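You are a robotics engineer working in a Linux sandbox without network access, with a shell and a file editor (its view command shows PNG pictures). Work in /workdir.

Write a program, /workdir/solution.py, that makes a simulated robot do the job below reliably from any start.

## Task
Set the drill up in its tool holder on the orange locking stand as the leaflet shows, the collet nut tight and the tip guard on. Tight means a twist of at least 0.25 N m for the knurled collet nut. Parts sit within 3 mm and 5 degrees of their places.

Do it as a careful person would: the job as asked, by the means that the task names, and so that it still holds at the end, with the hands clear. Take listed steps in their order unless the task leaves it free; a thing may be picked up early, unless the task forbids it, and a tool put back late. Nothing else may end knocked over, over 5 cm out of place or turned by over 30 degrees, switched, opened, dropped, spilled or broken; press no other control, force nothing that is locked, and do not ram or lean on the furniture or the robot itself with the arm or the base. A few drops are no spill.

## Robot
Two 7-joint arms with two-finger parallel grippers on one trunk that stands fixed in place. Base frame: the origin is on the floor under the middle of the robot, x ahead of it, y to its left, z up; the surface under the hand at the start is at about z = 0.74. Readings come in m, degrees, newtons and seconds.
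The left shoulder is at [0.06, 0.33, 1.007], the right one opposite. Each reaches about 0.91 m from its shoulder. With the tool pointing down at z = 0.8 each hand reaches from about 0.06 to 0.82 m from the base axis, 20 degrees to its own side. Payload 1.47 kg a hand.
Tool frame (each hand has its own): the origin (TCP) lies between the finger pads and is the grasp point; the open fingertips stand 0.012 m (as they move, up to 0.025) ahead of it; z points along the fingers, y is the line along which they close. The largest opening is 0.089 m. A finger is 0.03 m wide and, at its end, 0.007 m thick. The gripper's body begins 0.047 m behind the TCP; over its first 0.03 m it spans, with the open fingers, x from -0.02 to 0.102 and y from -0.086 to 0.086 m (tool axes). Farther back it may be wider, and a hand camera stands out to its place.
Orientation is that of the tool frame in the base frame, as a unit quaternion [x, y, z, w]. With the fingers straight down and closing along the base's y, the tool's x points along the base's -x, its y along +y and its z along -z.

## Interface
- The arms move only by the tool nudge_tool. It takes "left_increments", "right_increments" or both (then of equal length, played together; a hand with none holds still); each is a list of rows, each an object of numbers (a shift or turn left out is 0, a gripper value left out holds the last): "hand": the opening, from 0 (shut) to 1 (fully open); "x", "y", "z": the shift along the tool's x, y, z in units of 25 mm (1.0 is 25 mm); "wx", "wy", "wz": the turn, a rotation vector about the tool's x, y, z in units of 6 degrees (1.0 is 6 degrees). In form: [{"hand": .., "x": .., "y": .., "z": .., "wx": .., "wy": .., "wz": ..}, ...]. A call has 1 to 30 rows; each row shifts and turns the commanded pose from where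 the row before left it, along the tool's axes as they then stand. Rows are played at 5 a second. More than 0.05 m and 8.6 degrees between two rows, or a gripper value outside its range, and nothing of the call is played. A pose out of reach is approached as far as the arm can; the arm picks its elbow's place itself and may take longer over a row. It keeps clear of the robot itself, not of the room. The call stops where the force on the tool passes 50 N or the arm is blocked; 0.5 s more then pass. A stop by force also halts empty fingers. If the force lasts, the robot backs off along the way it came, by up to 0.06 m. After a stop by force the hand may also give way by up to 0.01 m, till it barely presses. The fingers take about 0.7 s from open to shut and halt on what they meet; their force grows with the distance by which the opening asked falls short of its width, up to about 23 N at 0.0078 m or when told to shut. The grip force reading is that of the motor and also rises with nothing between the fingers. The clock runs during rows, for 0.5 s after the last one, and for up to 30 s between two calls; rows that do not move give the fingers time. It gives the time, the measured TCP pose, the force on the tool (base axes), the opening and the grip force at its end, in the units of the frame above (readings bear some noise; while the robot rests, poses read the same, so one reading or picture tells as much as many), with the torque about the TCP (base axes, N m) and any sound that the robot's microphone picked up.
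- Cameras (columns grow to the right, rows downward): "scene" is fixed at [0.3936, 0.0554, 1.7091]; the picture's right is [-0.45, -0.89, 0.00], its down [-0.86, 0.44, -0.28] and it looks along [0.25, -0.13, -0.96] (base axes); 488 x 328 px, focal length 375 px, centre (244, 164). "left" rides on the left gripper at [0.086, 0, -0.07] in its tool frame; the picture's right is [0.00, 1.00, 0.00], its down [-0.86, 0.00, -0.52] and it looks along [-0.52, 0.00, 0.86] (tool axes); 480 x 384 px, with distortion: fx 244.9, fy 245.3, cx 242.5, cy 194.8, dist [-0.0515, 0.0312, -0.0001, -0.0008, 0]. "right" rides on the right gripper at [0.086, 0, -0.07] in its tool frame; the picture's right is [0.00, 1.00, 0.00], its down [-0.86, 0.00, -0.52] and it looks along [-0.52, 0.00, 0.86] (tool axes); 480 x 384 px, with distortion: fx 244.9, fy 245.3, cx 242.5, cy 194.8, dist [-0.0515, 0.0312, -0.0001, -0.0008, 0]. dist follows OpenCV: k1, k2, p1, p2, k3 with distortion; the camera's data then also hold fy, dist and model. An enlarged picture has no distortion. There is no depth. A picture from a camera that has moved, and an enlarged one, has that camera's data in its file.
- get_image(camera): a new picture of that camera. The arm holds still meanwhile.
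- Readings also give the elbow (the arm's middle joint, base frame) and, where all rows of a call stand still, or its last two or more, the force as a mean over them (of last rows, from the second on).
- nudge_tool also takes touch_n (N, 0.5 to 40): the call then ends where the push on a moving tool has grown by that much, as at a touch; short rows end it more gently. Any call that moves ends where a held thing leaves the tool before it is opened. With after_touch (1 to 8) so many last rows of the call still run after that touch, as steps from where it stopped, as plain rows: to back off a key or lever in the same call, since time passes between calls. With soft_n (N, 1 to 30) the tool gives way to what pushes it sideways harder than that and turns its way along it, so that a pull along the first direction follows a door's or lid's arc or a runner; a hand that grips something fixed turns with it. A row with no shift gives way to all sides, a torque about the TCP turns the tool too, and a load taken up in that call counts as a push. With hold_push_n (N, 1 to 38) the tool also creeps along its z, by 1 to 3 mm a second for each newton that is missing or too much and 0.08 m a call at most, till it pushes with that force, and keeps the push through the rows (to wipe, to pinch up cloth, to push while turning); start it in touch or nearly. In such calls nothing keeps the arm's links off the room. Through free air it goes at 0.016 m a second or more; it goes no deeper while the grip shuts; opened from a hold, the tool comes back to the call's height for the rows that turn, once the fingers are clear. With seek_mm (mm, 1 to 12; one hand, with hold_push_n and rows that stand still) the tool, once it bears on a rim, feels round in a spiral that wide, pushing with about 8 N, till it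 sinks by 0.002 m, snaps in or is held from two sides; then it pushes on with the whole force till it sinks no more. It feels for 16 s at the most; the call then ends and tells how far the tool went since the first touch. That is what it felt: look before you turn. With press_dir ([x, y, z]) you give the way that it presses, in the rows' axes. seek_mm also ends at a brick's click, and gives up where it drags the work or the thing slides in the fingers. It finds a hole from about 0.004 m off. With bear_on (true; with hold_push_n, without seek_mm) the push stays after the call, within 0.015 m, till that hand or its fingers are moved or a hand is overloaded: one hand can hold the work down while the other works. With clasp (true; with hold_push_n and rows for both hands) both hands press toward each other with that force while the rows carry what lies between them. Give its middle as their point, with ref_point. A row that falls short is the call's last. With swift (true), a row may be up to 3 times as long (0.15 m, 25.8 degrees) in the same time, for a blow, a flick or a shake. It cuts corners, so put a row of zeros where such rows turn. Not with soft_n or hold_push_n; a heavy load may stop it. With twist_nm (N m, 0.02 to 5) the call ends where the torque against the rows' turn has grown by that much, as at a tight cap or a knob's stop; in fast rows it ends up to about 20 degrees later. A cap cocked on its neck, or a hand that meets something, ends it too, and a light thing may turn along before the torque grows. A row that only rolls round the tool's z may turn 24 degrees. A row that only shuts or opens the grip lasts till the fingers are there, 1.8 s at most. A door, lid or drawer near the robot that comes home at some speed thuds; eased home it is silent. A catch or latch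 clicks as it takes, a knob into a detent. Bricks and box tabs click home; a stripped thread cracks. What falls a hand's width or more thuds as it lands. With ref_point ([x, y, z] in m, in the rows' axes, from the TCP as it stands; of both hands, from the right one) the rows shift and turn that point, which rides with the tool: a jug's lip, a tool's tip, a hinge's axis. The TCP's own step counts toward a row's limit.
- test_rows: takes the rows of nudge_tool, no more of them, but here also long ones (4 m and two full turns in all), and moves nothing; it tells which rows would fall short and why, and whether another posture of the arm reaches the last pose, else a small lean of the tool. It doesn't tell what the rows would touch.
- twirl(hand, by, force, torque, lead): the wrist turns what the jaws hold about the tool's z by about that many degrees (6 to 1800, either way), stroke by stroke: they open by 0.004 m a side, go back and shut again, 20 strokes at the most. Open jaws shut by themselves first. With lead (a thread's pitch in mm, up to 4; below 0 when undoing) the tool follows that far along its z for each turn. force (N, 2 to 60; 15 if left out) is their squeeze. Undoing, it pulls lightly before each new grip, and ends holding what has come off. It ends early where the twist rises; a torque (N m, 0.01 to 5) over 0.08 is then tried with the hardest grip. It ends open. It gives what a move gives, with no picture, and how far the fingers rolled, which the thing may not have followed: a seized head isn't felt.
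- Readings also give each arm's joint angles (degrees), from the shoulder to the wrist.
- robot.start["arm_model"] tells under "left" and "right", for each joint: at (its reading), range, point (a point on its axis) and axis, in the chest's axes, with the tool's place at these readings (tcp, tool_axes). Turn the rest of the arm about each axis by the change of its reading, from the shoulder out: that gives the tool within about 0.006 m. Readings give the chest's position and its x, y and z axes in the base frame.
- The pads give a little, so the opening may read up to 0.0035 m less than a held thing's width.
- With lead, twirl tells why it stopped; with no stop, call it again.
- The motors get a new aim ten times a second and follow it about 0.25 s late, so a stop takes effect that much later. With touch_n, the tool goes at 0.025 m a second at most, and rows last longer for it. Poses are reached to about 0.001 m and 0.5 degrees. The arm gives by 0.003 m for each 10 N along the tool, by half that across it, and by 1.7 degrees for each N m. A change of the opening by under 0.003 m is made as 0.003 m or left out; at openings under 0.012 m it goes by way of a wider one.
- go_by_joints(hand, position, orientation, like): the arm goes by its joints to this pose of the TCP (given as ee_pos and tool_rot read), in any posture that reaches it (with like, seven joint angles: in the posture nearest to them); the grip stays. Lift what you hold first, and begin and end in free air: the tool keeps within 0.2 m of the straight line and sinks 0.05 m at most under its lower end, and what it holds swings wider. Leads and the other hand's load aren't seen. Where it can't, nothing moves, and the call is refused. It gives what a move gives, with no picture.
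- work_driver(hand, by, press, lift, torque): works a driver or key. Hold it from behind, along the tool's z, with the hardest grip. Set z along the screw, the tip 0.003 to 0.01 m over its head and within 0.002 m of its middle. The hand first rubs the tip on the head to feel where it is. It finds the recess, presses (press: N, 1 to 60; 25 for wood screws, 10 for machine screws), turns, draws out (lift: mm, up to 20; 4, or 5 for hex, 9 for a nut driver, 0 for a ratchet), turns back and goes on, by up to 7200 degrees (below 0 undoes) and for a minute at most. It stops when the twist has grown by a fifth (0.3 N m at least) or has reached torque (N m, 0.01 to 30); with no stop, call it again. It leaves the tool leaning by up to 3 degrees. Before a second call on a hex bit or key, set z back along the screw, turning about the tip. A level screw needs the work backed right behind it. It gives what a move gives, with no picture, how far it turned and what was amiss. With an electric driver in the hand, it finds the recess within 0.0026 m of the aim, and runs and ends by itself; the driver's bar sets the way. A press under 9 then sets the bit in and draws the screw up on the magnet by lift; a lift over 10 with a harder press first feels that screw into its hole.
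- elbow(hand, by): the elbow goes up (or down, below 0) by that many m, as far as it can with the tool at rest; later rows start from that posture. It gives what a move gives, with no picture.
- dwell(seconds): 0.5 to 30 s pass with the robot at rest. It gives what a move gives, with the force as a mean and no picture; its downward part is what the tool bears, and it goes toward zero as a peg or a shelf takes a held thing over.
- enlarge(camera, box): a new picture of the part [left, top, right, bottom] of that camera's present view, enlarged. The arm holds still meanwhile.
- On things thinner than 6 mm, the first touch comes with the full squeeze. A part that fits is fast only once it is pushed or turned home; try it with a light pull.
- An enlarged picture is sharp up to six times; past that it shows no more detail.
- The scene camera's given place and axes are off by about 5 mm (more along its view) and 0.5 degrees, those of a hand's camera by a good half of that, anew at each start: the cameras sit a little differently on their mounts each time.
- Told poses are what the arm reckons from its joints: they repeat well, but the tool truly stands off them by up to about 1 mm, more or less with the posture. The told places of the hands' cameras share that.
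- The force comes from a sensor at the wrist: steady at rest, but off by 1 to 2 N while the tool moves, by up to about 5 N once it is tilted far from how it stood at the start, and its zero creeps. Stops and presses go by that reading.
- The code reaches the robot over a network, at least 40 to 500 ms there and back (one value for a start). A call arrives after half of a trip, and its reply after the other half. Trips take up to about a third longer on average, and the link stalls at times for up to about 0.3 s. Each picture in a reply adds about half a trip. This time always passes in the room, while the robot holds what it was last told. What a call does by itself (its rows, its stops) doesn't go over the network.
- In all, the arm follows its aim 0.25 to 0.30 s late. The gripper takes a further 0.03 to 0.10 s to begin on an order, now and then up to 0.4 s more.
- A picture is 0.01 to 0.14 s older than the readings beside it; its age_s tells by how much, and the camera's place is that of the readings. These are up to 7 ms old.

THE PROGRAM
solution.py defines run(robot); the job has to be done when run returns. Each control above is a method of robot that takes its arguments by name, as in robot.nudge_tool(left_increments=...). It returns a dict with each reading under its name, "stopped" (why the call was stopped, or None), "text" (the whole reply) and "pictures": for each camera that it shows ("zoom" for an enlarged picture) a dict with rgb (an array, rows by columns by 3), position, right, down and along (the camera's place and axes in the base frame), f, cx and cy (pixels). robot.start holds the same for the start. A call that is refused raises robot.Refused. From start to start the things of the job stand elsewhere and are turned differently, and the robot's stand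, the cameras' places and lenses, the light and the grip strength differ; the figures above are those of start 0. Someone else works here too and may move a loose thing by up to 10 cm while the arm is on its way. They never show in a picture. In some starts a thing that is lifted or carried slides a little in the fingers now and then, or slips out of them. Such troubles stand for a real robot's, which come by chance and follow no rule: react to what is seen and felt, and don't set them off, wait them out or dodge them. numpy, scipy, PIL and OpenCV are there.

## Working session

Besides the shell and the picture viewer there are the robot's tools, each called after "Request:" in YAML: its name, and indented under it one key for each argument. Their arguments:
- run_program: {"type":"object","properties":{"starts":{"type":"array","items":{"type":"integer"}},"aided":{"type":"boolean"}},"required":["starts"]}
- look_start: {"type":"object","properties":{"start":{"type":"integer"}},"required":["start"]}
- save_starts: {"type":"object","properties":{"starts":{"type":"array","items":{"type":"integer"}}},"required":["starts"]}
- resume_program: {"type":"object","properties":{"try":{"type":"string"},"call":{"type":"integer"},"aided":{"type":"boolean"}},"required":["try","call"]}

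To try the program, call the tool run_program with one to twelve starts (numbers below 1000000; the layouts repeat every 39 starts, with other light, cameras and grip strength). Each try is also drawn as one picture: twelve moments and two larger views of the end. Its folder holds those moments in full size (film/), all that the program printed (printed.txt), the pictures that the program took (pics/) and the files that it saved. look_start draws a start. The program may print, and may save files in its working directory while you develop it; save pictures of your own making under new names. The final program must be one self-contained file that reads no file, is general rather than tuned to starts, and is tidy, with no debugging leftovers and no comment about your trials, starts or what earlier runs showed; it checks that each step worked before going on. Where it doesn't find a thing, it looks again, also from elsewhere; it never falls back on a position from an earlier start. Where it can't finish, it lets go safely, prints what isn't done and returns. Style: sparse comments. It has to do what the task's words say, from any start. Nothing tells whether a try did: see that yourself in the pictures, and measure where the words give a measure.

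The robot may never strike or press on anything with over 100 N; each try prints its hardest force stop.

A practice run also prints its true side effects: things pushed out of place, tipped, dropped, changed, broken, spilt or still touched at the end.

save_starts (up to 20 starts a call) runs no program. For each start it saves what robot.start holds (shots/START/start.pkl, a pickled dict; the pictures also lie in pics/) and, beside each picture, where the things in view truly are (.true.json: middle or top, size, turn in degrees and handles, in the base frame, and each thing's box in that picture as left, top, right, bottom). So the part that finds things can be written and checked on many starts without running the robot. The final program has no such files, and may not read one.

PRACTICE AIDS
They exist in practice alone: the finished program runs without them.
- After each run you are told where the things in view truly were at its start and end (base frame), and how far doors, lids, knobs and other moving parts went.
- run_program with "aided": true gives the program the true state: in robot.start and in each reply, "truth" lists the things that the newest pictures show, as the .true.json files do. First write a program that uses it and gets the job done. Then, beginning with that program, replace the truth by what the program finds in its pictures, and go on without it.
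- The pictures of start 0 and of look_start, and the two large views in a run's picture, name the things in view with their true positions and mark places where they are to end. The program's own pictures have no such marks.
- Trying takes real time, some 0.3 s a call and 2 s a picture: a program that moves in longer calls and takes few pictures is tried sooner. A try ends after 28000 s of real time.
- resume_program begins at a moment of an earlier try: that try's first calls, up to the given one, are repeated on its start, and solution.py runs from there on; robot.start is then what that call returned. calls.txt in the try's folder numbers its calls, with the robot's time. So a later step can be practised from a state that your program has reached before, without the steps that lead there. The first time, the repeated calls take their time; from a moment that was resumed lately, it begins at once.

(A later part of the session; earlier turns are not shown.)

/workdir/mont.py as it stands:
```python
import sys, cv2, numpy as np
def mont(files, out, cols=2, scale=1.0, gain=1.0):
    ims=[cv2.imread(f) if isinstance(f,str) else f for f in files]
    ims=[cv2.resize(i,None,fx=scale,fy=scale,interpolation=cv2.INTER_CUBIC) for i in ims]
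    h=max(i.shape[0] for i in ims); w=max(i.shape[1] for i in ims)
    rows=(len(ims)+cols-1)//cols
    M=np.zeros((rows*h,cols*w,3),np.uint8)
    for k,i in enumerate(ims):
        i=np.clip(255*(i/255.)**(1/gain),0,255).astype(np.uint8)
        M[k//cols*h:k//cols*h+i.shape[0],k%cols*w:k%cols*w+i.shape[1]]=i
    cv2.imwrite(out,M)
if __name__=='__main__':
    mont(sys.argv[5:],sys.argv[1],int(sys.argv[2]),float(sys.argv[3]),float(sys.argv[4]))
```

View /workdir/v/a.png

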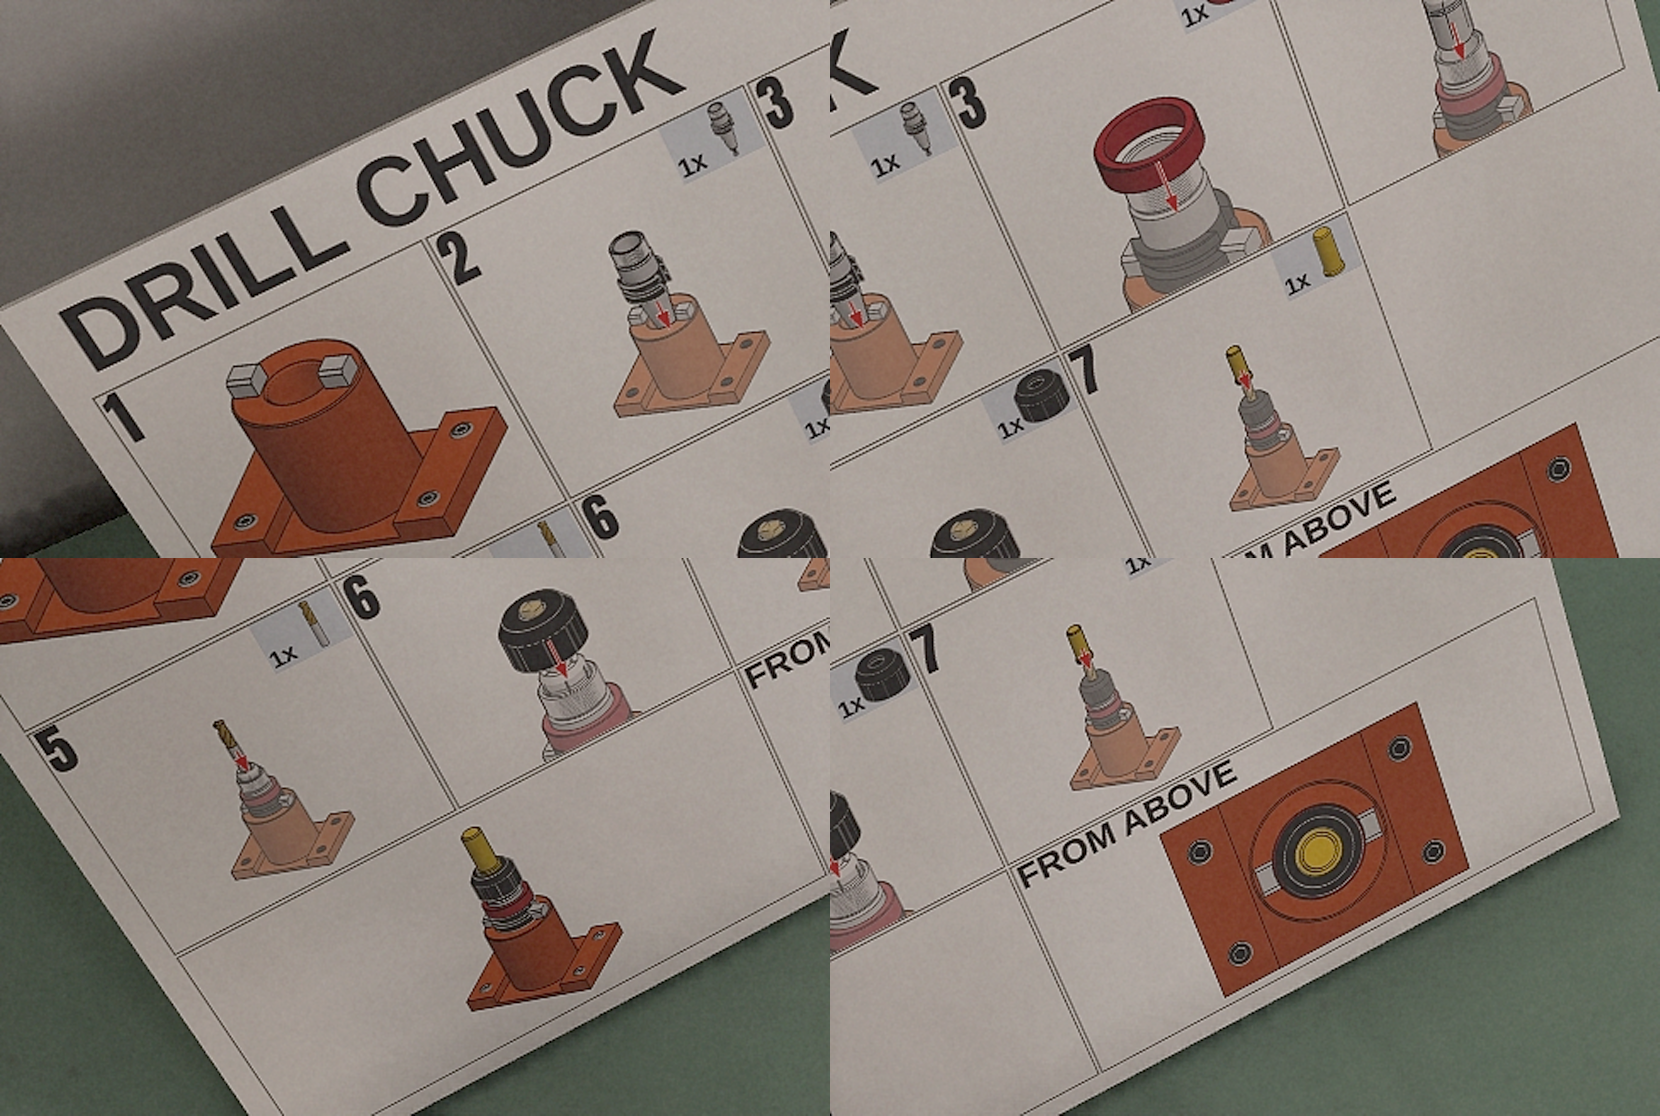

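View /workdir/v/b.png

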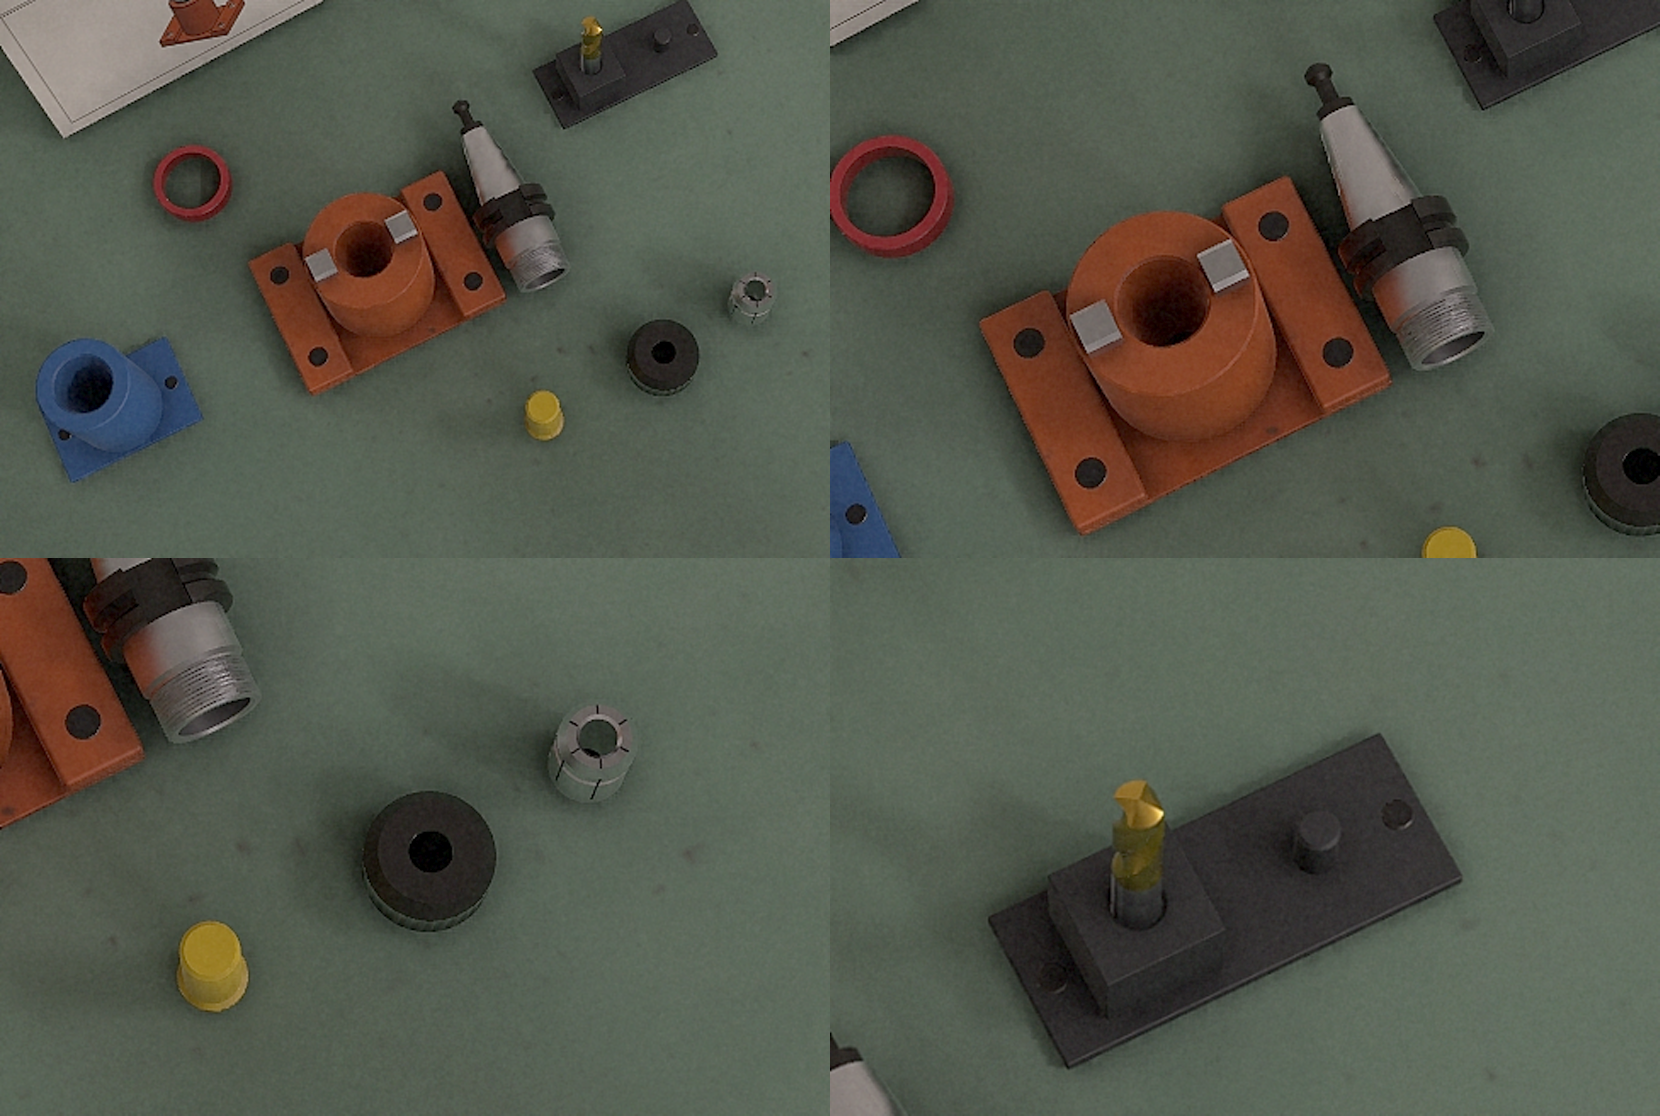

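```bash
cd /workdir; python3 mont.py v/a.png 4 1 1.4 shots/{0,1,2,3,4,5,6,7,8,9,10,11}/pics/000_scene.png;  python3 mont.py v/b.png 4 1 1.4 shots/{12,13,14,15,16,17,18,19}/pics/000_scene.png
python3 - <<'EOF'
import json,pickle
for s in range(20):
    T={}
    for c in ('scene','left','right'):
        for t in json.load(open(f'shots/{s}/pics/000_{c}.true.json'))['things']: T[t['name']]=t
    st=pickle.load(open(f'shots/{s}/start.pkl','rb'))
    print(s, st['left_ee_pos'], st['right_ee_pos'], st['chest position'], st['pictures']['scene']['position'], st['pictures']['scene']['f'])
    for n,t in sorted(T.items()): print('   ',n,t['centre'],t['size'],t['yaw'],t['tilt'],t['foot_top_z'])
EOF
```

```text
0 [0.3757, 0.11, 1.1192] [0.4073, -0.2202, 1.0949] [-0.0001, 0.0001, 1.0069] [0.3936 0.0554 1.7091] 374.9
    collet [0.566, -0.145, 0.76] [0.026, 0.026, 0.04] 95.0 0 [0.74, 0.78]
    drill bit [0.74, -0.125, 0.786] [0.012, 0.012, 0.085] 180.0 0 [0.744, 0.829]
    knurled collet nut [0.56, -0.081, 0.753] [0.043, 0.043, 0.026] -148.0 0 [0.74, 0.766]
    marking ring [0.788, 0.125, 0.746] [0.046, 0.046, 0.012] -124.0 0 [0.74, 0.752]
    tip guard [0.559, -0.002, 0.764] [0.023, 0.023, 0.048] -60.0 0 [0.74, 0.788]
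    tool holder [0.694, -0.041, 0.762] [0.043, 0.046, 0.125] 179.0 90 [0.74, 0.783]
1 [0.3911, 0.2467, 1.0585] [0.3828, -0.0816, 1.1148] [0.0002, 0.0001, 1.007] [0.3046 0.0539 1.6855] 389.3
    collet [0.694, 0.171, 0.76] [0.026, 0.026, 0.04] 124.0 0 [0.74, 0.78]
    drill bit [0.69, -0.075, 0.786] [0.012, 0.012, 0.085] -180.0 0 [0.744, 0.829]
    knurled collet nut [0.446, 0.122, 0.753] [0.043, 0.043, 0.026] -29.0 0 [0.74, 0.766]
    marking ring [0.641, 0.365, 0.746] [0.046, 0.046, 0.012] -32.0 0 [0.74, 0.752]
    tip guard [0.528, 0.119, 0.764] [0.023, 0.023, 0.048] -86.0 0 [0.74, 0.788]
    tool holder [0.63, 0.193, 0.762] [0.043, 0.046, 0.125] -175.0 90 [0.74, 0.783]
2 [0.3665, 0.1384, 1.0932] [0.3673, -0.1368, 1.1047] [-0.0001, 0.0002, 1.0069] [0.3827 0.5114 1.5142] 391.4
    collet [0.666, 0.179, 0.76] [0.026, 0.026, 0.04] -37.0 0 [0.74, 0.78]
    drill bit [0.64, -0.225, 0.786] [0.012, 0.012, 0.085] 180.0 0 [0.744, 0.829]
    knurled collet nut [0.417, -0.157, 0.753] [0.043, 0.043, 0.026] -16.0 0 [0.74, 0.766]
    marking ring [0.361, 0.174, 0.746] [0.046, 0.046, 0.012] -27.0 0 [0.74, 0.752]
    tip guard [0.549, -0.19, 0.764] [0.023, 0.023, 0.048] 27.0 0 [0.74, 0.788]
    tool holder [0.653, 0.005, 0.762] [0.043, 0.046, 0.125] -60.0 90 [0.74, 0.783]
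3 [0.3934, 0.2444, 1.1043] [0.4228, -0.1887, 1.0716] [0.0002, 0.0, 1.0071] [ 0.3134 -0.0026  1.8217] 361.3
    collet [0.418, 0.163, 0.76] [0.026, 0.026, 0.04] -72.0 0 [0.74, 0.78]
    drill bit [0.69, -0.125, 0.786] [0.012, 0.012, 0.085] 180.0 0 [0.744, 0.829]
    knurled collet nut [0.836, -0.215, 0.753] [0.043, 0.043, 0.026] 150.0 0 [0.74, 0.766]
    marking ring [0.62, 0.337, 0.746] [0.046, 0.046, 0.012] -20.0 0 [0.74, 0.752]
    tip guard [0.634, -0.11, 0.764] [0.023, 0.023, 0.048] 172.0 0 [0.74, 0.788]
    tool holder [0.538, 0.06, 0.762] [0.043, 0.046, 0.125] -91.0 90 [0.74, 0.783]
4 [0.3452, 0.185, 1.1126] [0.4437, -0.1314, 1.0281] [0.0, 0.0, 1.007] [0.3355 0.0604 1.7081] 379.3
    collet [0.497, 0.068, 0.76] [0.026, 0.026, 0.04] -51.0 0 [0.74, 0.78]
    drill bit [0.64, -0.225, 0.786] [0.012, 0.012, 0.085] 180.0 0 [0.744, 0.829]
    knurled collet nut [0.58, -0.177, 0.753] [0.043, 0.043, 0.026] 76.0 0 [0.74, 0.766]
    leaflet [0.831, -0.04, 0.873] [0.42, 0.193, 0.265] -91.0 0 [0.74, 1.005]
    marking ring [0.429, -0.008, 0.746] [0.046, 0.046, 0.012] -173.0 0 [0.74, 0.752]
    tip guard [0.495, -0.133, 0.764] [0.023, 0.023, 0.048] 70.0 0 [0.74, 0.788]
    tool holder [0.611, 0.187, 0.762] [0.043, 0.046, 0.125] 171.0 90 [0.74, 0.783]
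5 [0.4297, 0.1717, 1.0212] [0.432, -0.1659, 1.0239] [0.0, -0.0, 1.007] [0.3504 0.2694 1.7229] 450.6
    collet [0.516, 0.282, 0.76] [0.026, 0.026, 0.04] 123.0 0 [0.74, 0.78]
    drill bit [0.69, -0.175, 0.786] [0.012, 0.012, 0.085] 180.0 0 [0.744, 0.829]
    knurled collet nut [0.516, -0.158, 0.753] [0.043, 0.043, 0.026] 4.0 0 [0.74, 0.766]
    marking ring [0.697, 0.229, 0.746] [0.046, 0.046, 0.012] 17.0 0 [0.74, 0.752]
    tip guard [0.589, -0.096, 0.764] [0.023, 0.023, 0.048] 138.0 0 [0.74, 0.788]
    tool holder [0.729, -0.09, 0.762] [0.043, 0.046, 0.125] 89.0 90 [0.74, 0.783]
6 [0.4313, 0.1682, 1.0155] [0.4247, -0.1842, 1.0468] [-0.0, -0.0001, 1.007] [0.3748 0.1239 1.7138] 417.7
    collet [0.569, -0.025, 0.76] [0.026, 0.026, 0.04] -33.0 0 [0.74, 0.78]
    drill bit [0.69, -0.125, 0.786] [0.012, 0.012, 0.085] 180.0 0 [0.744, 0.829]
    knurled collet nut [0.733, 0.004, 0.753] [0.043, 0.043, 0.026] -82.0 0 [0.74, 0.766]
    marking ring [0.504, 0.111, 0.746] [0.046, 0.046, 0.012] -114.0 0 [0.74, 0.752]
    tip guard [0.624, -0.054, 0.764] [0.023, 0.023, 0.048] 62.0 0 [0.74, 0.788]
    tool holder [0.586, 0.155, 0.762] [0.043, 0.046, 0.125] -171.0 90 [0.74, 0.783]
7 [0.3517, 0.1738, 1.098] [0.3533, -0.1695, 1.095] [-0.0002, 0.0001, 1.0071] [ 0.5449 -0.9059  1.5711] 450.6
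    collet [0.442, -0.008, 0.76] [0.026, 0.026, 0.04] 108.0 0 [0.74, 0.78]
    drill bit [0.64, -0.075, 0.786] [0.012, 0.012, 0.085] -180.0 0 [0.744, 0.829]
    knurled collet nut [0.511, 0.138, 0.753] [0.043, 0.043, 0.026] -34.0 0 [0.74, 0.766]
    marking ring [0.437, 0.32, 0.746] [0.046, 0.046, 0.012] 132.0 0 [0.74, 0.752]
    tip guard [0.822, -0.083, 0.764] [0.023, 0.023, 0.048] 72.0 0 [0.74, 0.788]
    tool holder [0.507, -0.004, 0.762] [0.043, 0.046, 0.125] -129.0 90 [0.74, 0.783]
8 [0.3826, 0.083, 1.1122] [0.4198, -0.1952, 1.0764] [-0.0002, 0.0001, 1.0071] [0.4234 0.0744 1.7725] 404.4
    collet [0.447, 0.166, 0.76] [0.026, 0.026, 0.04] -62.0 0 [0.74, 0.78]
    drill bit [0.69, -0.275, 0.786] [0.012, 0.012, 0.085] 180.0 0 [0.744, 0.829]
    knurled collet nut [0.753, -0.086, 0.753] [0.043, 0.043, 0.026] 94.0 0 [0.74, 0.766]
    marking ring [0.371, -0.07, 0.746] [0.046, 0.046, 0.012] -68.0 0 [0.74, 0.752]
    tip guard [0.518, -0.134, 0.764] [0.023, 0.023, 0.048] 162.0 0 [0.74, 0.788]
    tool holder [0.459, -0.121, 0.762] [0.043, 0.046, 0.125] 89.0 90 [0.74, 0.783]
9 [0.3808, 0.0916, 1.1161] [0.397, -0.2376, 1.0899] [-0.0001, 0.0001, 1.0071] [0.2297 0.4736 1.4546] 450.6
    collet [0.583, -0.262, 0.76] [0.026, 0.026, 0.04] 88.0 0 [0.74, 0.78]
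    drill bit [0.69, -0.275, 0.786] [0.012, 0.012, 0.085] 180.0 0 [0.744, 0.829]
    knurled collet nut [0.828, -0.394, 0.753] [0.043, 0.043, 0.026] 89.0 0 [0.74, 0.766]
    marking ring [0.42, -0.038, 0.746] [0.046, 0.046, 0.012] 115.0 0 [0.74, 0.752]
    tip guard [0.545, -0.017, 0.764] [0.023, 0.023, 0.048] 1.0 0 [0.74, 0.788]
    tool holder [0.658, 0.132, 0.762] [0.043, 0.046, 0.125] 14.0 90 [0.74, 0.783]
10 [0.4409, 0.1411, 1.0192] [0.4099, -0.2145, 1.0552] [0.0, -0.0002, 1.0069] [ 0.3648 -0.1432  1.8419] 335.3
    collet [0.598, 0.294, 0.76] [0.026, 0.026, 0.04] -139.0 0 [0.74, 0.78]
    drill bit [0.69, -0.275, 0.786] [0.012, 0.012, 0.085] 180.0 0 [0.744, 0.829]
    knurled collet nut [0.546, 0.091, 0.753] [0.043, 0.043, 0.026] -7.0 0 [0.74, 0.766]
    marking ring [0.567, 0.173, 0.746] [0.046, 0.046, 0.012] 47.0 0 [0.74, 0.752]
    tip guard [0.717, -0.194, 0.764] [0.023, 0.023, 0.048] 156.0 0 [0.74, 0.788]
    tool holder [0.456, -0.113, 0.762] [0.043, 0.046, 0.125] 119.0 90 [0.74, 0.783]
11 [0.3693, 0.1297, 1.1205] [0.3344, -0.2038, 1.1241] [-0.0001, -0.0, 1.007] [ 0.3018 -0.2383  1.6833] 450.6
    collet [0.585, -0.152, 0.76] [0.026, 0.026, 0.04] -46.0 0 [0.74, 0.78]
    drill bit [0.64, -0.225, 0.786] [0.012, 0.012, 0.085] 180.0 0 [0.744, 0.829]
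    knurled collet nut [0.481, -0.21, 0.753] [0.043, 0.043, 0.026] 53.0 0 [0.74, 0.766]
    marking ring [0.446, -0.002, 0.746] [0.046, 0.046, 0.012] 102.0 0 [0.74, 0.752]
    tip guard [0.427, -0.121, 0.764] [0.023, 0.023, 0.048] -58.0 0 [0.74, 0.788]
    tool holder [0.532, 0.216, 0.762] [0.043, 0.046, 0.125] -117.0 90 [0.74, 0.783]
12 [0.4212, 0.2664, 1.027] [0.4599, -0.0497, 1.1171] [-0.0001, -0.0, 1.007] [0.1889 0.1269 2.0574] 450.6
    collet [0.689, 0.305, 0.76] [0.026, 0.026, 0.04] -39.0 0 [0.74, 0.78]
    drill bit [0.69, -0.125, 0.786] [0.012, 0.012, 0.085] -180.0 0 [0.744, 0.829]
    knurled collet nut [0.719, 0.199, 0.753] [0.043, 0.043, 0.026] -127.0 0 [0.74, 0.766]
    marking ring [0.52, 0.053, 0.746] [0.046, 0.046, 0.012] 138.0 0 [0.74, 0.752]
    tip guard [0.675, -0.05, 0.764] [0.023, 0.023, 0.048] 77.0 0 [0.74, 0.788]
    tool holder [0.451, 0.179, 0.762] [0.043, 0.046, 0.125] 21.0 90 [0.74, 0.783]
13 [0.3799, 0.2646, 1.1081] [0.3926, -0.5528, 1.0434] [-0.0001, -0.0, 1.007] [ 0.2875 -0.1807  1.8379] 450.6
    collet [0.522, 0.254, 0.76] [0.026, 0.026, 0.04] 13.0 0 [0.74, 0.78]
    drill bit [0.64, -0.225, 0.786] [0.012, 0.012, 0.085] 180.0 0 [0.744, 0.829]
    knurled collet nut [0.727, -0.162, 0.753] [0.043, 0.043, 0.026] 151.0 0 [0.74, 0.766]
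    marking ring [0.707, 0.044, 0.746] [0.046, 0.046, 0.012] -29.0 0 [0.74, 0.752]
    tip guard [0.669, -0.04, 0.764] [0.023, 0.023, 0.048] 151.0 0 [0.74, 0.788]
    tool holder [0.583, 0.208, 0.762] [0.043, 0.046, 0.125] 145.0 90 [0.74, 0.783]
14 [0.4207, 0.1933, 1.0663] [0.4349, -0.158, 1.0362] [0.0001, 0.0001, 1.007] [ 0.3303 -0.0558  1.7606] 340.9
    collet [0.652, 0.072, 0.76] [0.026, 0.026, 0.04] -2.0 0 [0.74, 0.78]
    drill bit [0.64, -0.125, 0.786] [0.012, 0.012, 0.085] 180.0 0 [0.744, 0.829]
    knurled collet nut [0.495, 0.139, 0.753] [0.043, 0.043, 0.026] 69.0 0 [0.74, 0.766]
    marking ring [0.685, 0.169, 0.746] [0.046, 0.046, 0.012] 83.0 0 [0.74, 0.752]
    tip guard [0.44, -0.014, 0.764] [0.023, 0.023, 0.048] -51.0 0 [0.74, 0.788]
    tool holder [0.59, -0.071, 0.762] [0.043, 0.046, 0.125] -155.0 90 [0.74, 0.783]
15 [0.3752, 0.1118, 1.0769] [0.4021, -0.2291, 1.0372] [-0.0, 0.0, 1.0071] [ 0.4004 -0.2382  1.7421] 444.1
    collet [0.384, 0.133, 0.76] [0.026, 0.026, 0.04] -10.0 0 [0.74, 0.78]
    drill bit [0.64, -0.225, 0.786] [0.012, 0.012, 0.085] 180.0 0 [0.744, 0.829]
    knurled collet nut [0.405, 0.001, 0.753] [0.043, 0.043, 0.026] 114.0 0 [0.74, 0.766]
    marking ring [0.471, 0.199, 0.746] [0.046, 0.046, 0.012] -157.0 0 [0.74, 0.752]
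    tip guard [0.549, -0.227, 0.764] [0.023, 0.023, 0.048] 155.0 0 [0.74, 0.788]
    tool holder [0.651, -0.031, 0.762] [0.043, 0.046, 0.125] -82.0 90 [0.74, 0.783]
16 [0.3609, 0.152, 1.1059] [0.4397, -0.1453, 1.014] [0.0, 0.0, 1.0069] [ 0.3036 -0.0321  1.7306] 375.2
    collet [0.479, 0.229, 0.76] [0.026, 0.026, 0.04] -176.0 0 [0.74, 0.78]
    drill bit [0.69, -0.175, 0.786] [0.012, 0.012, 0.085] 180.0 0 [0.744, 0.829]
    knurled collet nut [0.517, 0.125, 0.753] [0.043, 0.043, 0.026] -87.0 0 [0.74, 0.766]
    marking ring [0.71, 0.125, 0.746] [0.046, 0.046, 0.012] 117.0 0 [0.74, 0.752]
    tip guard [0.522, -0.107, 0.764] [0.023, 0.023, 0.048] 137.0 0 [0.74, 0.788]
    tool holder [0.538, 0.01, 0.762] [0.043, 0.046, 0.125] 66.0 90 [0.74, 0.783]
17 [0.3647, 0.2851, 1.0842] [0.4122, -0.5207, 1.0505] [0.0001, 0.0002, 1.0069] [ 0.1625 -0.2654  1.8395] 450.6
    collet [0.486, -0.013, 0.76] [0.026, 0.026, 0.04] 131.0 0 [0.74, 0.78]
    drill bit [0.64, -0.025, 0.786] [0.012, 0.012, 0.085] 180.0 0 [0.744, 0.829]
    knurled collet nut [0.717, 0.018, 0.753] [0.043, 0.043, 0.026] -11.0 0 [0.74, 0.766]
    marking ring [0.714, 0.312, 0.746] [0.046, 0.046, 0.012] -121.0 0 [0.74, 0.752]
    tip guard [0.68, 0.105, 0.764] [0.023, 0.023, 0.048] 122.0 0 [0.74, 0.788]
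    tool holder [0.434, 0.326, 0.762] [0.043, 0.046, 0.125] 16.0 90 [0.74, 0.783]
18 [0.3918, 0.3282, 1.0872] [0.3858, -0.0653, 1.1172] [0.0001, -0.0001, 1.0071] [0.3143 0.05   1.7301] 376.4
    collet [0.487, 0.146, 0.76] [0.026, 0.026, 0.04] 3.0 0 [0.74, 0.78]
    drill bit [0.64, -0.075, 0.786] [0.012, 0.012, 0.085] -180.0 0 [0.744, 0.829]
    knurled collet nut [0.468, -0.049, 0.753] [0.043, 0.043, 0.026] -85.0 0 [0.74, 0.766]
    marking ring [0.433, 0.284, 0.746] [0.046, 0.046, 0.012] -94.0 0 [0.74, 0.752]
    tip guard [0.499, 0.035, 0.764] [0.023, 0.023, 0.048] 105.0 0 [0.74, 0.788]
    tool holder [0.593, 0.406, 0.762] [0.043, 0.046, 0.125] 17.0 90 [0.74, 0.783]
19 [0.3703, 0.1275, 1.1203] [0.4379, -0.2954, 1.0269] [-0.0002, -0.0, 1.0071] [ 0.3799 -0.0854  1.6988] 394.1
    collet [0.654, 0.126, 0.76] [0.026, 0.026, 0.04] 157.0 0 [0.74, 0.78]
    drill bit [0.64, -0.225, 0.786] [0.012, 0.012, 0.085] 180.0 0 [0.744, 0.829]
    knurled collet nut [0.661, 0.06, 0.753] [0.043, 0.043, 0.026] -172.0 0 [0.74, 0.766]
    marking ring [0.393, 0.058, 0.746] [0.046, 0.046, 0.012] -66.0 0 [0.74, 0.752]
    tip guard [0.566, -0.249, 0.764] [0.023, 0.023, 0.048] -148.0 0 [0.74, 0.788]
    tool holder [0.668, -0.049, 0.762] [0.043, 0.046, 0.125] -116.0 90 [0.74, 0.783]
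```

View /workdir/v/a.png

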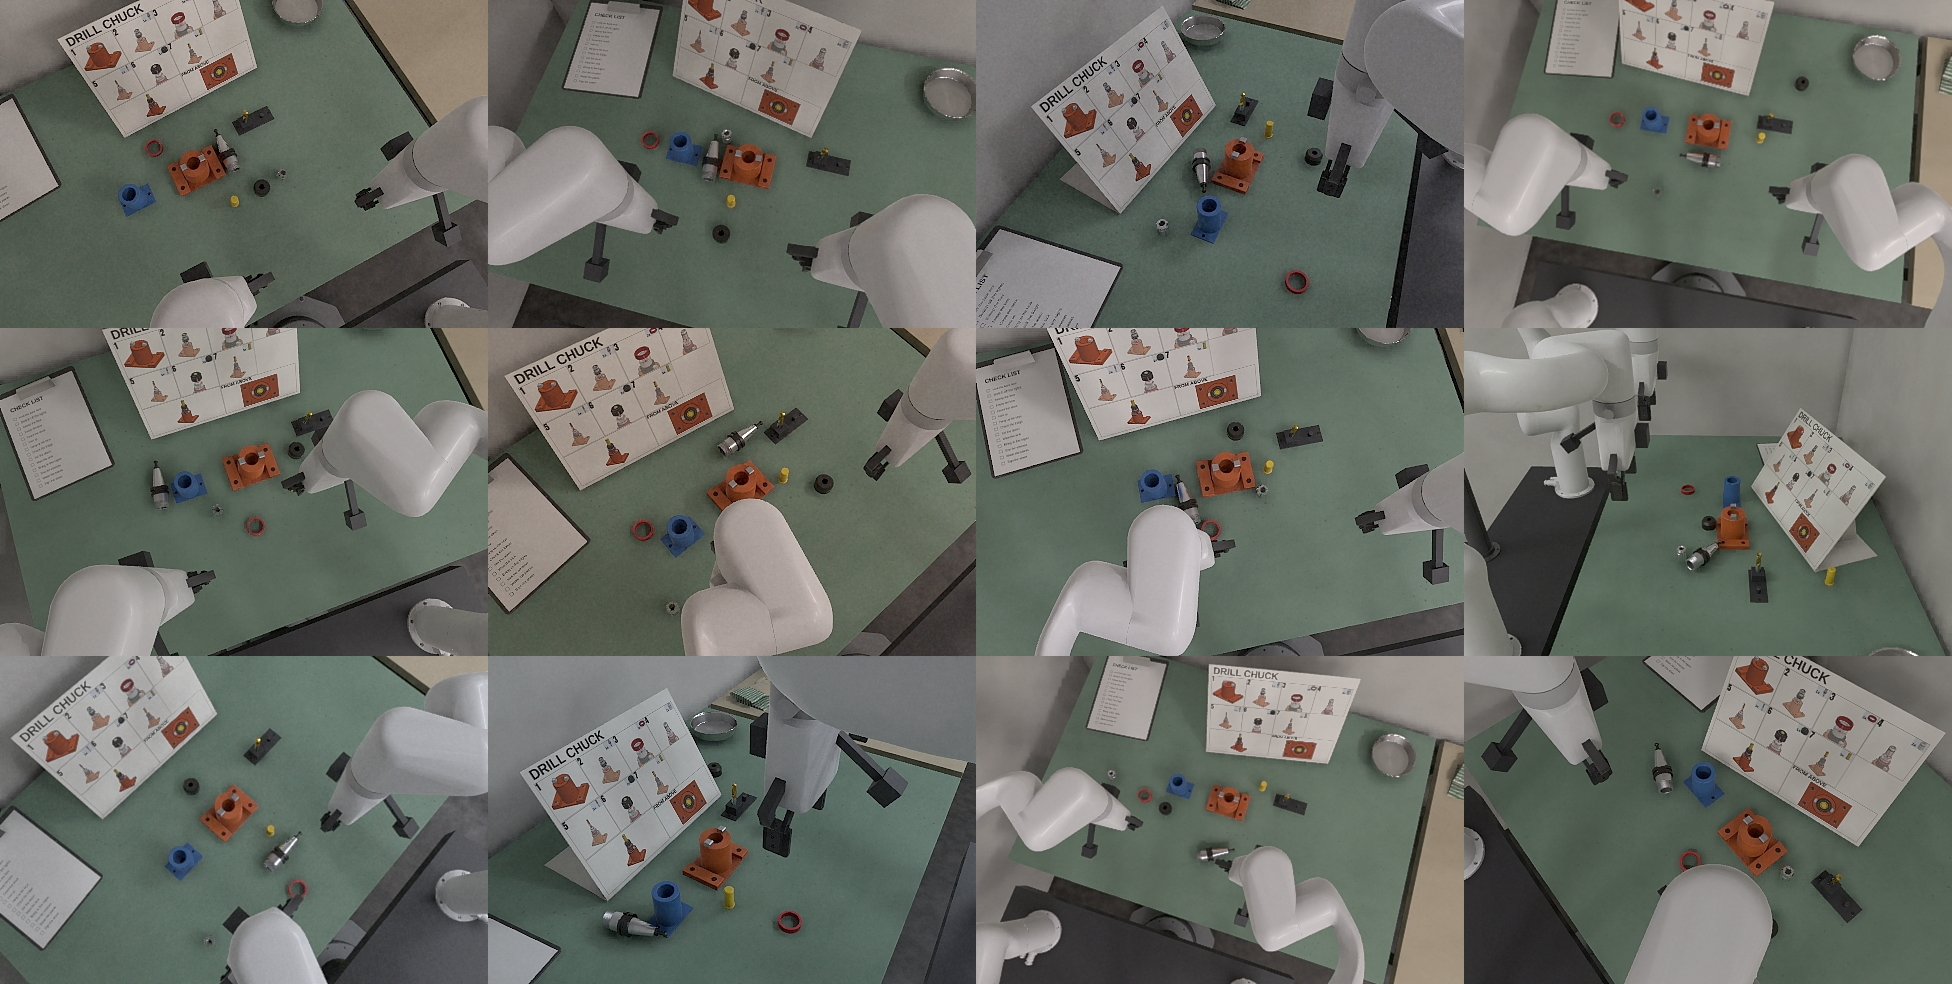

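View /workdir/v/b.png

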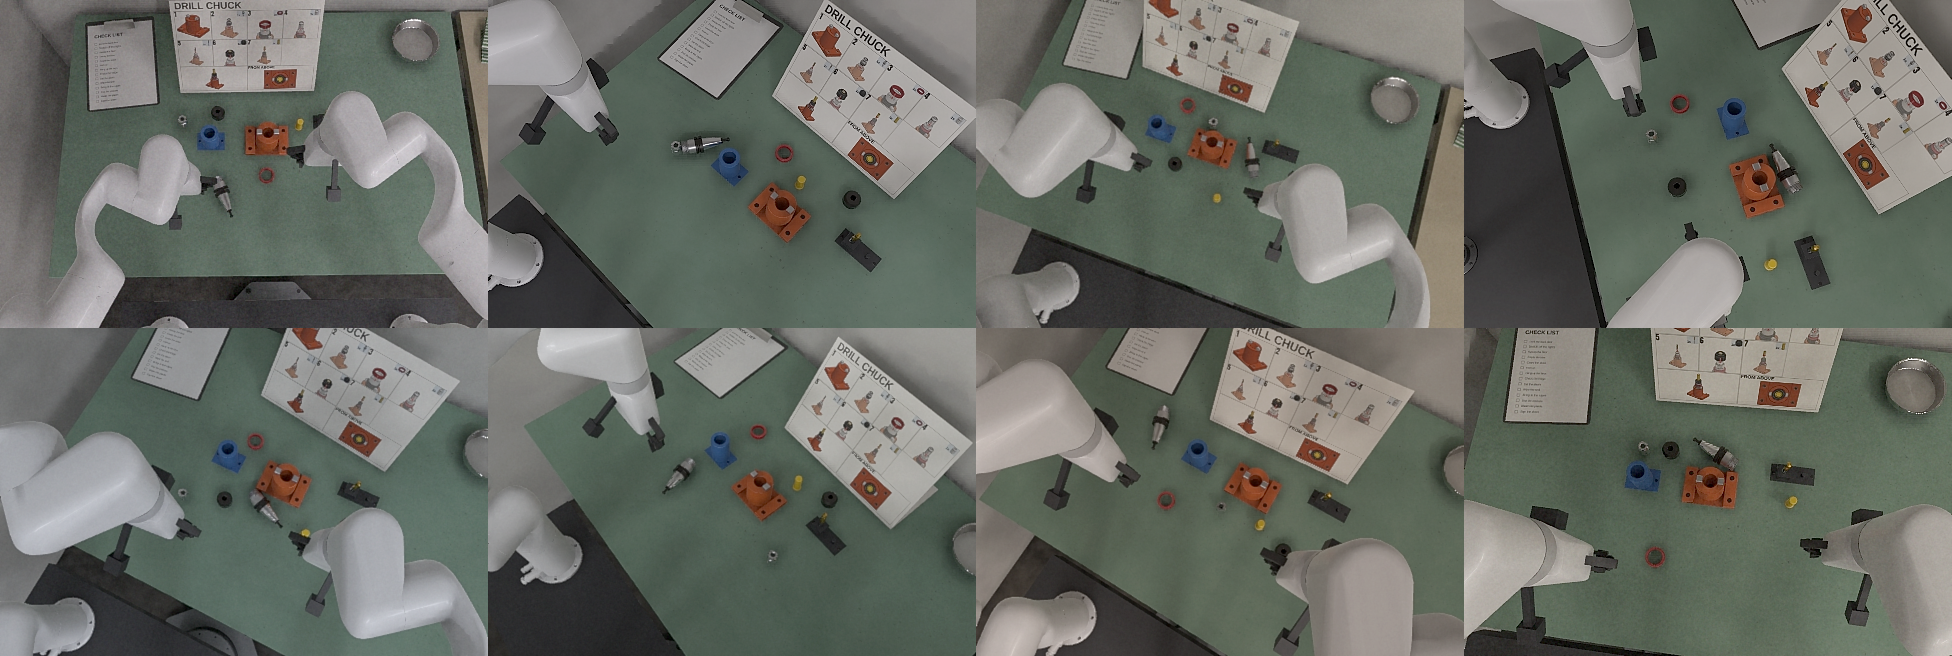

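```bash
cd /workdir; python3 - <<'EOF'
import pickle, numpy as np
np.set_printoptions(precision=4,suppress=True,linewidth=150)
from scipy.spatial.transform import Rotation as R
for s in (0,5):
  st=pickle.load(open(f'shots/{s}/start.pkl','rb'))
  for h in ('left','right'):
    m=st['arm_model'][h]
    P=np.array(m['point']);A=np.array(m['axis']);q=np.array(m['at'])
    # bring to zero
    T=np.eye(4);P0=[];A0=[]
    for p,a,x in zip(P,A,q):
        P0.append(T[:3,:3]@p+T[:3,3]);A0.append(T[:3,:3]@a)
        r=R.from_rotvec(a/np.linalg.norm(a)*np.radians(-x)).as_matrix()
        M=np.eye(4);M[:3,:3]=r;M[:3,3]=p-r@p
        T=T@M
    print(s,h);print(np.c_[P0,A0]);print(T[:3,:3]@m['tcp']+T[:3,3]);print(T[:3,:3]@np.array(m['tool_axes']).T, m['range'])
for s in range(20):
  st=pickle.load(open(f'shots/{s}/start.pkl','rb'))
  p=st['pictures']
  print(s,st['left_joint angles'],st['right_joint angles'],[ (p[c]['f'],p[c]['cx'],p[c]['cy'],p[c]['rgb'].shape) for c in ('left',)], p['scene']['rgb'].shape, p['scene'].keys() if s==0 else '', st['left_tool_rot'])
EOF
python3 mont.py v/a.png 4 1 1.4 shots/{1,2,3,7,8,9}/pics/000_{left,right}.png
```

```text
0 left
[[ 0.06    0.33    0.      0.      0.     -1.    ]
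 [ 0.06    0.33    0.      0.0001  1.      0.    ]
 [ 0.06    0.33    0.293  -0.     -0.     -1.    ]
 [ 0.1125  0.33    0.293   0.      1.     -0.    ]
 [ 0.035   0.33    0.6355 -0.0001 -0.0001 -1.    ]
 [ 0.035   0.33    0.6355 -0.      1.     -0.0001]
 [-0.0411  0.33    0.7325  0.     -0.0001 -1.    ]]
[-0.0412  0.33    0.8823]
[[-1.     -0.     -0.    ]
 [ 0.     -1.      0.0001]
 [-0.      0.0001  1.    ]] [[-175.0, 175.0], [-116.0, 118.0], [-175.0, 175.0], [-3.0, 181.0], [-175.0, 175.0], [-95.0, 178.0], [-175.0, 175.0]]
0 right
[[ 0.06   -0.33    0.      0.      0.      1.    ]
 [ 0.06   -0.33    0.     -0.0001  1.      0.    ]
 [ 0.06   -0.33    0.293  -0.     -0.      1.    ]
 [ 0.1125 -0.33    0.293  -0.      1.     -0.0001]
 [ 0.0351 -0.3299  0.6355 -0.      0.0001  1.    ]
 [ 0.0351 -0.3299  0.6355 -0.0001  1.     -0.0001]
 [-0.0408 -0.3299  0.7325  0.0001  0.0001  1.    ]]
[-0.0407 -0.33    0.8823]
[[-1.      0.      0.0001]
 [-0.     -1.      0.0001]
 [ 0.0001  0.0001  1.    ]] [[-175.0, 175.0], [-116.0, 118.0], [-175.0, 175.0], [-3.0, 181.0], [-175.0, 175.0], [-95.0, 178.0], [-175.0, 175.0]]
5 left
[[ 0.06    0.33    0.      0.      0.     -1.    ]
 [ 0.06    0.33    0.      0.      1.      0.    ]
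 [ 0.06    0.33    0.293  -0.0001 -0.     -1.    ]
 [ 0.1125  0.33    0.293   0.0002  1.0001  0.    ]
 [ 0.035   0.33    0.6354 -0.     -0.     -1.    ]
 [ 0.035   0.33    0.6354  0.0001  1.      0.    ]
 [-0.041   0.33    0.7324 -0.      0.0001 -1.    ]]
[-0.041   0.33    0.8822]
[[-1.     -0.0001  0.    ]
 [ 0.0001 -1.     -0.0001]
 [ 0.     -0.0001  1.    ]] [[-175.0, 175.0], [-116.0, 118.0], [-175.0, 175.0], [-3.0, 181.0], [-175.0, 175.0], [-95.0, 178.0], [-175.0, 175.0]]
5 right
[[ 0.06   -0.33    0.      0.      0.      1.    ]
 [ 0.06   -0.33    0.      0.      1.      0.    ]
 [ 0.06   -0.33    0.293   0.0001  0.      1.    ]
 [ 0.1124 -0.33    0.293   0.0001  1.      0.    ]
 [ 0.0349 -0.33    0.6356  0.0001 -0.      1.0001]
 [ 0.0349 -0.33    0.6356  0.0001  1.      0.0001]
 [-0.0411 -0.33    0.7326  0.0001 -0.      1.    ]]
[-0.041  -0.3299  0.8824]
[[-1.     -0.0001  0.0001]
 [ 0.0001 -1.     -0.    ]
 [ 0.0001 -0.      1.    ]] [[-175.0, 175.0], [-116.0, 118.0], [-175.0, 175.0], [-3.0, 181.0], [-175.0, 175.0], [-95.0, 178.0], [-175.0, 175.0]]
0 [51.2, -17.8, -13.3, 109.5, -4.0, 87.9, -141.3] [78.8, -34.4, -43.7, 116.3, -23.0, 90.1, -139.4] [(244.9, 242.5, 194.8, (384, 480, 3))] (328, 488, 3) dict_keys(['position', 'right', 'down', 'along', 'f', 'cx', 'cy', 'age_s', 'rgb']) [0.0, 1.0, 0.0, 0.0]
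1 [81.4, -45.7, -45.9, 125.3, -31.0, 90.2, -134.3] [43.1, -13.2, -4.8, 106.5, -1.1, 86.5, -141.4] [(244.9, 242.5, 194.8, (384, 480, 3))] (328, 488, 3)  [0.0, 1.0, 0.001, 0.001]
2 [61.2, -24.9, -22.6, 118.1, -9.4, 85.0, -138.7] [58.0, -23.6, -20.0, 115.8, -7.9, 86.5, -139.9] [(244.9, 242.5, 194.8, (384, 480, 3))] (328, 488, 3)  [0.001, 1.0, 0.0, 0.001]
3 [34.9, -26.6, -15.3, 118.7, -6.8, 87.1, -158.6] [82.0, -28.7, -47.4, 116.6, -20.8, 84.1, -139.3] [(244.9, 242.5, 194.8, (384, 480, 3))] (328, 488, 3)  [0.001, 1.0, 0.0, 0.0]
4 [63.8, -34.2, -25.0, 120.2, -13.8, 91.3, -137.7] [57.6, -10.3, -27.8, 116.5, -5.0, 72.6, -148.4] [(244.9, 242.5, 194.8, (384, 480, 3))] (328, 488, 3)  [0.0, 1.0, 0.0, 0.001]
5 [39.2, -15.1, -14.4, 123.2, -3.9, 71.5, -153.4] [82.7, -23.3, -50.3, 121.3, -18.4, 74.8, -140.2] [(244.9, 242.5, 194.8, (384, 480, 3))] (328, 488, 3)  [0.001, 1.0, 0.0, 0.0]
6 [39.2, -14.6, -14.2, 123.6, -3.5, 70.4, -153.4] [83.0, -28.5, -49.2, 120.1, -21.6, 80.1, -138.6] [(244.9, 242.5, 194.8, (384, 480, 3))] (328, 488, 3)  [0.001, 1.0, -0.002, 0.0]
7 [61.2, -31.8, -23.6, 121.7, -12.2, 87.8, -138.7] [63.1, -31.5, -24.8, 121.8, -12.7, 87.2, -137.8] [(244.9, 242.5, 194.8, (384, 480, 3))] (328, 488, 3)  [-0.001, 1.0, -0.001, 0.001]
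8 [42.2, -13.4, -4.1, 107.2, -0.9, 86.1, -141.7] [81.3, -29.8, -46.5, 116.5, -21.3, 85.4, -139.4] [(244.9, 242.5, 194.8, (384, 480, 3))] (328, 488, 3)  [0.001, 1.0, 0.0, 0.001]
9 [49.3, -14.8, -10.7, 107.6, -2.7, 87.0, -140.9] [76.9, -38.4, -42.4, 119.3, -24.8, 91.0, -139.2] [(244.9, 242.5, 194.8, (384, 480, 3))] (328, 488, 3)  [0.0, 1.0, -0.001, 0.0]
10 [77.0, -15.1, -45.6, 119.0, -11.3, 72.0, -144.1] [78.8, -34.6, -45.8, 122.5, -24.2, 83.7, -138.6] [(244.9, 242.5, 194.8, (384, 480, 3))] (328, 488, 3)  [0.0, 1.0, 0.0, 0.0]
11 [53.5, -21.3, -16.0, 111.9, -5.8, 88.6, -141.4] [65.9, -38.2, -26.0, 120.0, -15.8, 95.0, -136.5] [(244.9, 242.5, 194.8, (384, 480, 3))] (328, 488, 3)  [0.0, 1.0, 0.0, 0.0]
12 [51.0, -27.0, -33.8, 128.0, -15.1, 75.4, -156.0] [29.6, 2.9, 5.7, 88.9, -0.4, 88.2, -144.7] [(244.9, 242.5, 194.8, (384, 480, 3))] (328, 488, 3)  [0.0, 1.0, 0.0, 0.0]
13 [70.4, -40.9, -37.8, 119.1, -23.7, 95.0, -142.1] [-50.4, -15.8, 14.6, 120.1, 4.1, 75.2, 142.6] [(244.9, 242.5, 194.8, (384, 480, 3))] (328, 488, 3)  [0.0, 1.0, 0.001, -0.001]
14 [38.4, -18.9, -14.8, 119.0, -4.8, 79.3, -154.8] [83.0, -21.5, -49.9, 118.6, -16.8, 76.3, -140.7] [(244.9, 242.5, 194.8, (384, 480, 3))] (328, 488, 3)  [0.0, 1.0, 0.0, 0.0]
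15 [52.0, -19.2, -14.3, 117.6, -4.8, 81.1, -140.9] [77.0, -38.0, -45.7, 127.1, -26.5, 82.4, -138.1] [(244.9, 242.5, 194.8, (384, 480, 3))] (328, 488, 3)  [0.0, 1.0, 0.0, 0.0]
16 [61.2, -27.1, -22.7, 117.6, -10.3, 87.6, -139.0] [83.3, -17.8, -51.1, 120.1, -14.5, 71.9, -141.7] [(244.9, 242.5, 194.8, (384, 480, 3))] (328, 488, 3)  [0.001, 1.0, 0.0, 0.002]
17 [65.3, -45.7, -36.3, 126.0, -25.0, 93.2, -143.3] [-76.7, -21.1, 40.7, 118.6, 13.8, 78.1, 139.2] [(244.9, 242.5, 194.8, (384, 480, 3))] (328, 488, 3)  [0.0, 1.0, 0.0, 0.0]
18 [77.2, -52.9, -45.6, 120.8, -35.3, 99.8, -141.3] [37.5, -10.5, 1.4, 103.5, 0.3, 87.0, -141.1] [(244.9, 242.5, 194.8, (384, 480, 3))] (328, 488, 3)  [0.0, 1.0, 0.0, 0.0]
19 [60.1, -21.7, -20.9, 111.6, -7.6, 88.8, -139.4] [65.7, -31.9, -48.6, 125.2, -23.9, 78.2, -153.0] [(244.9, 242.5, 194.8, (384, 480, 3))] (328, 488, 3)  [0.001, 1.0, 0.0, 0.0]
```

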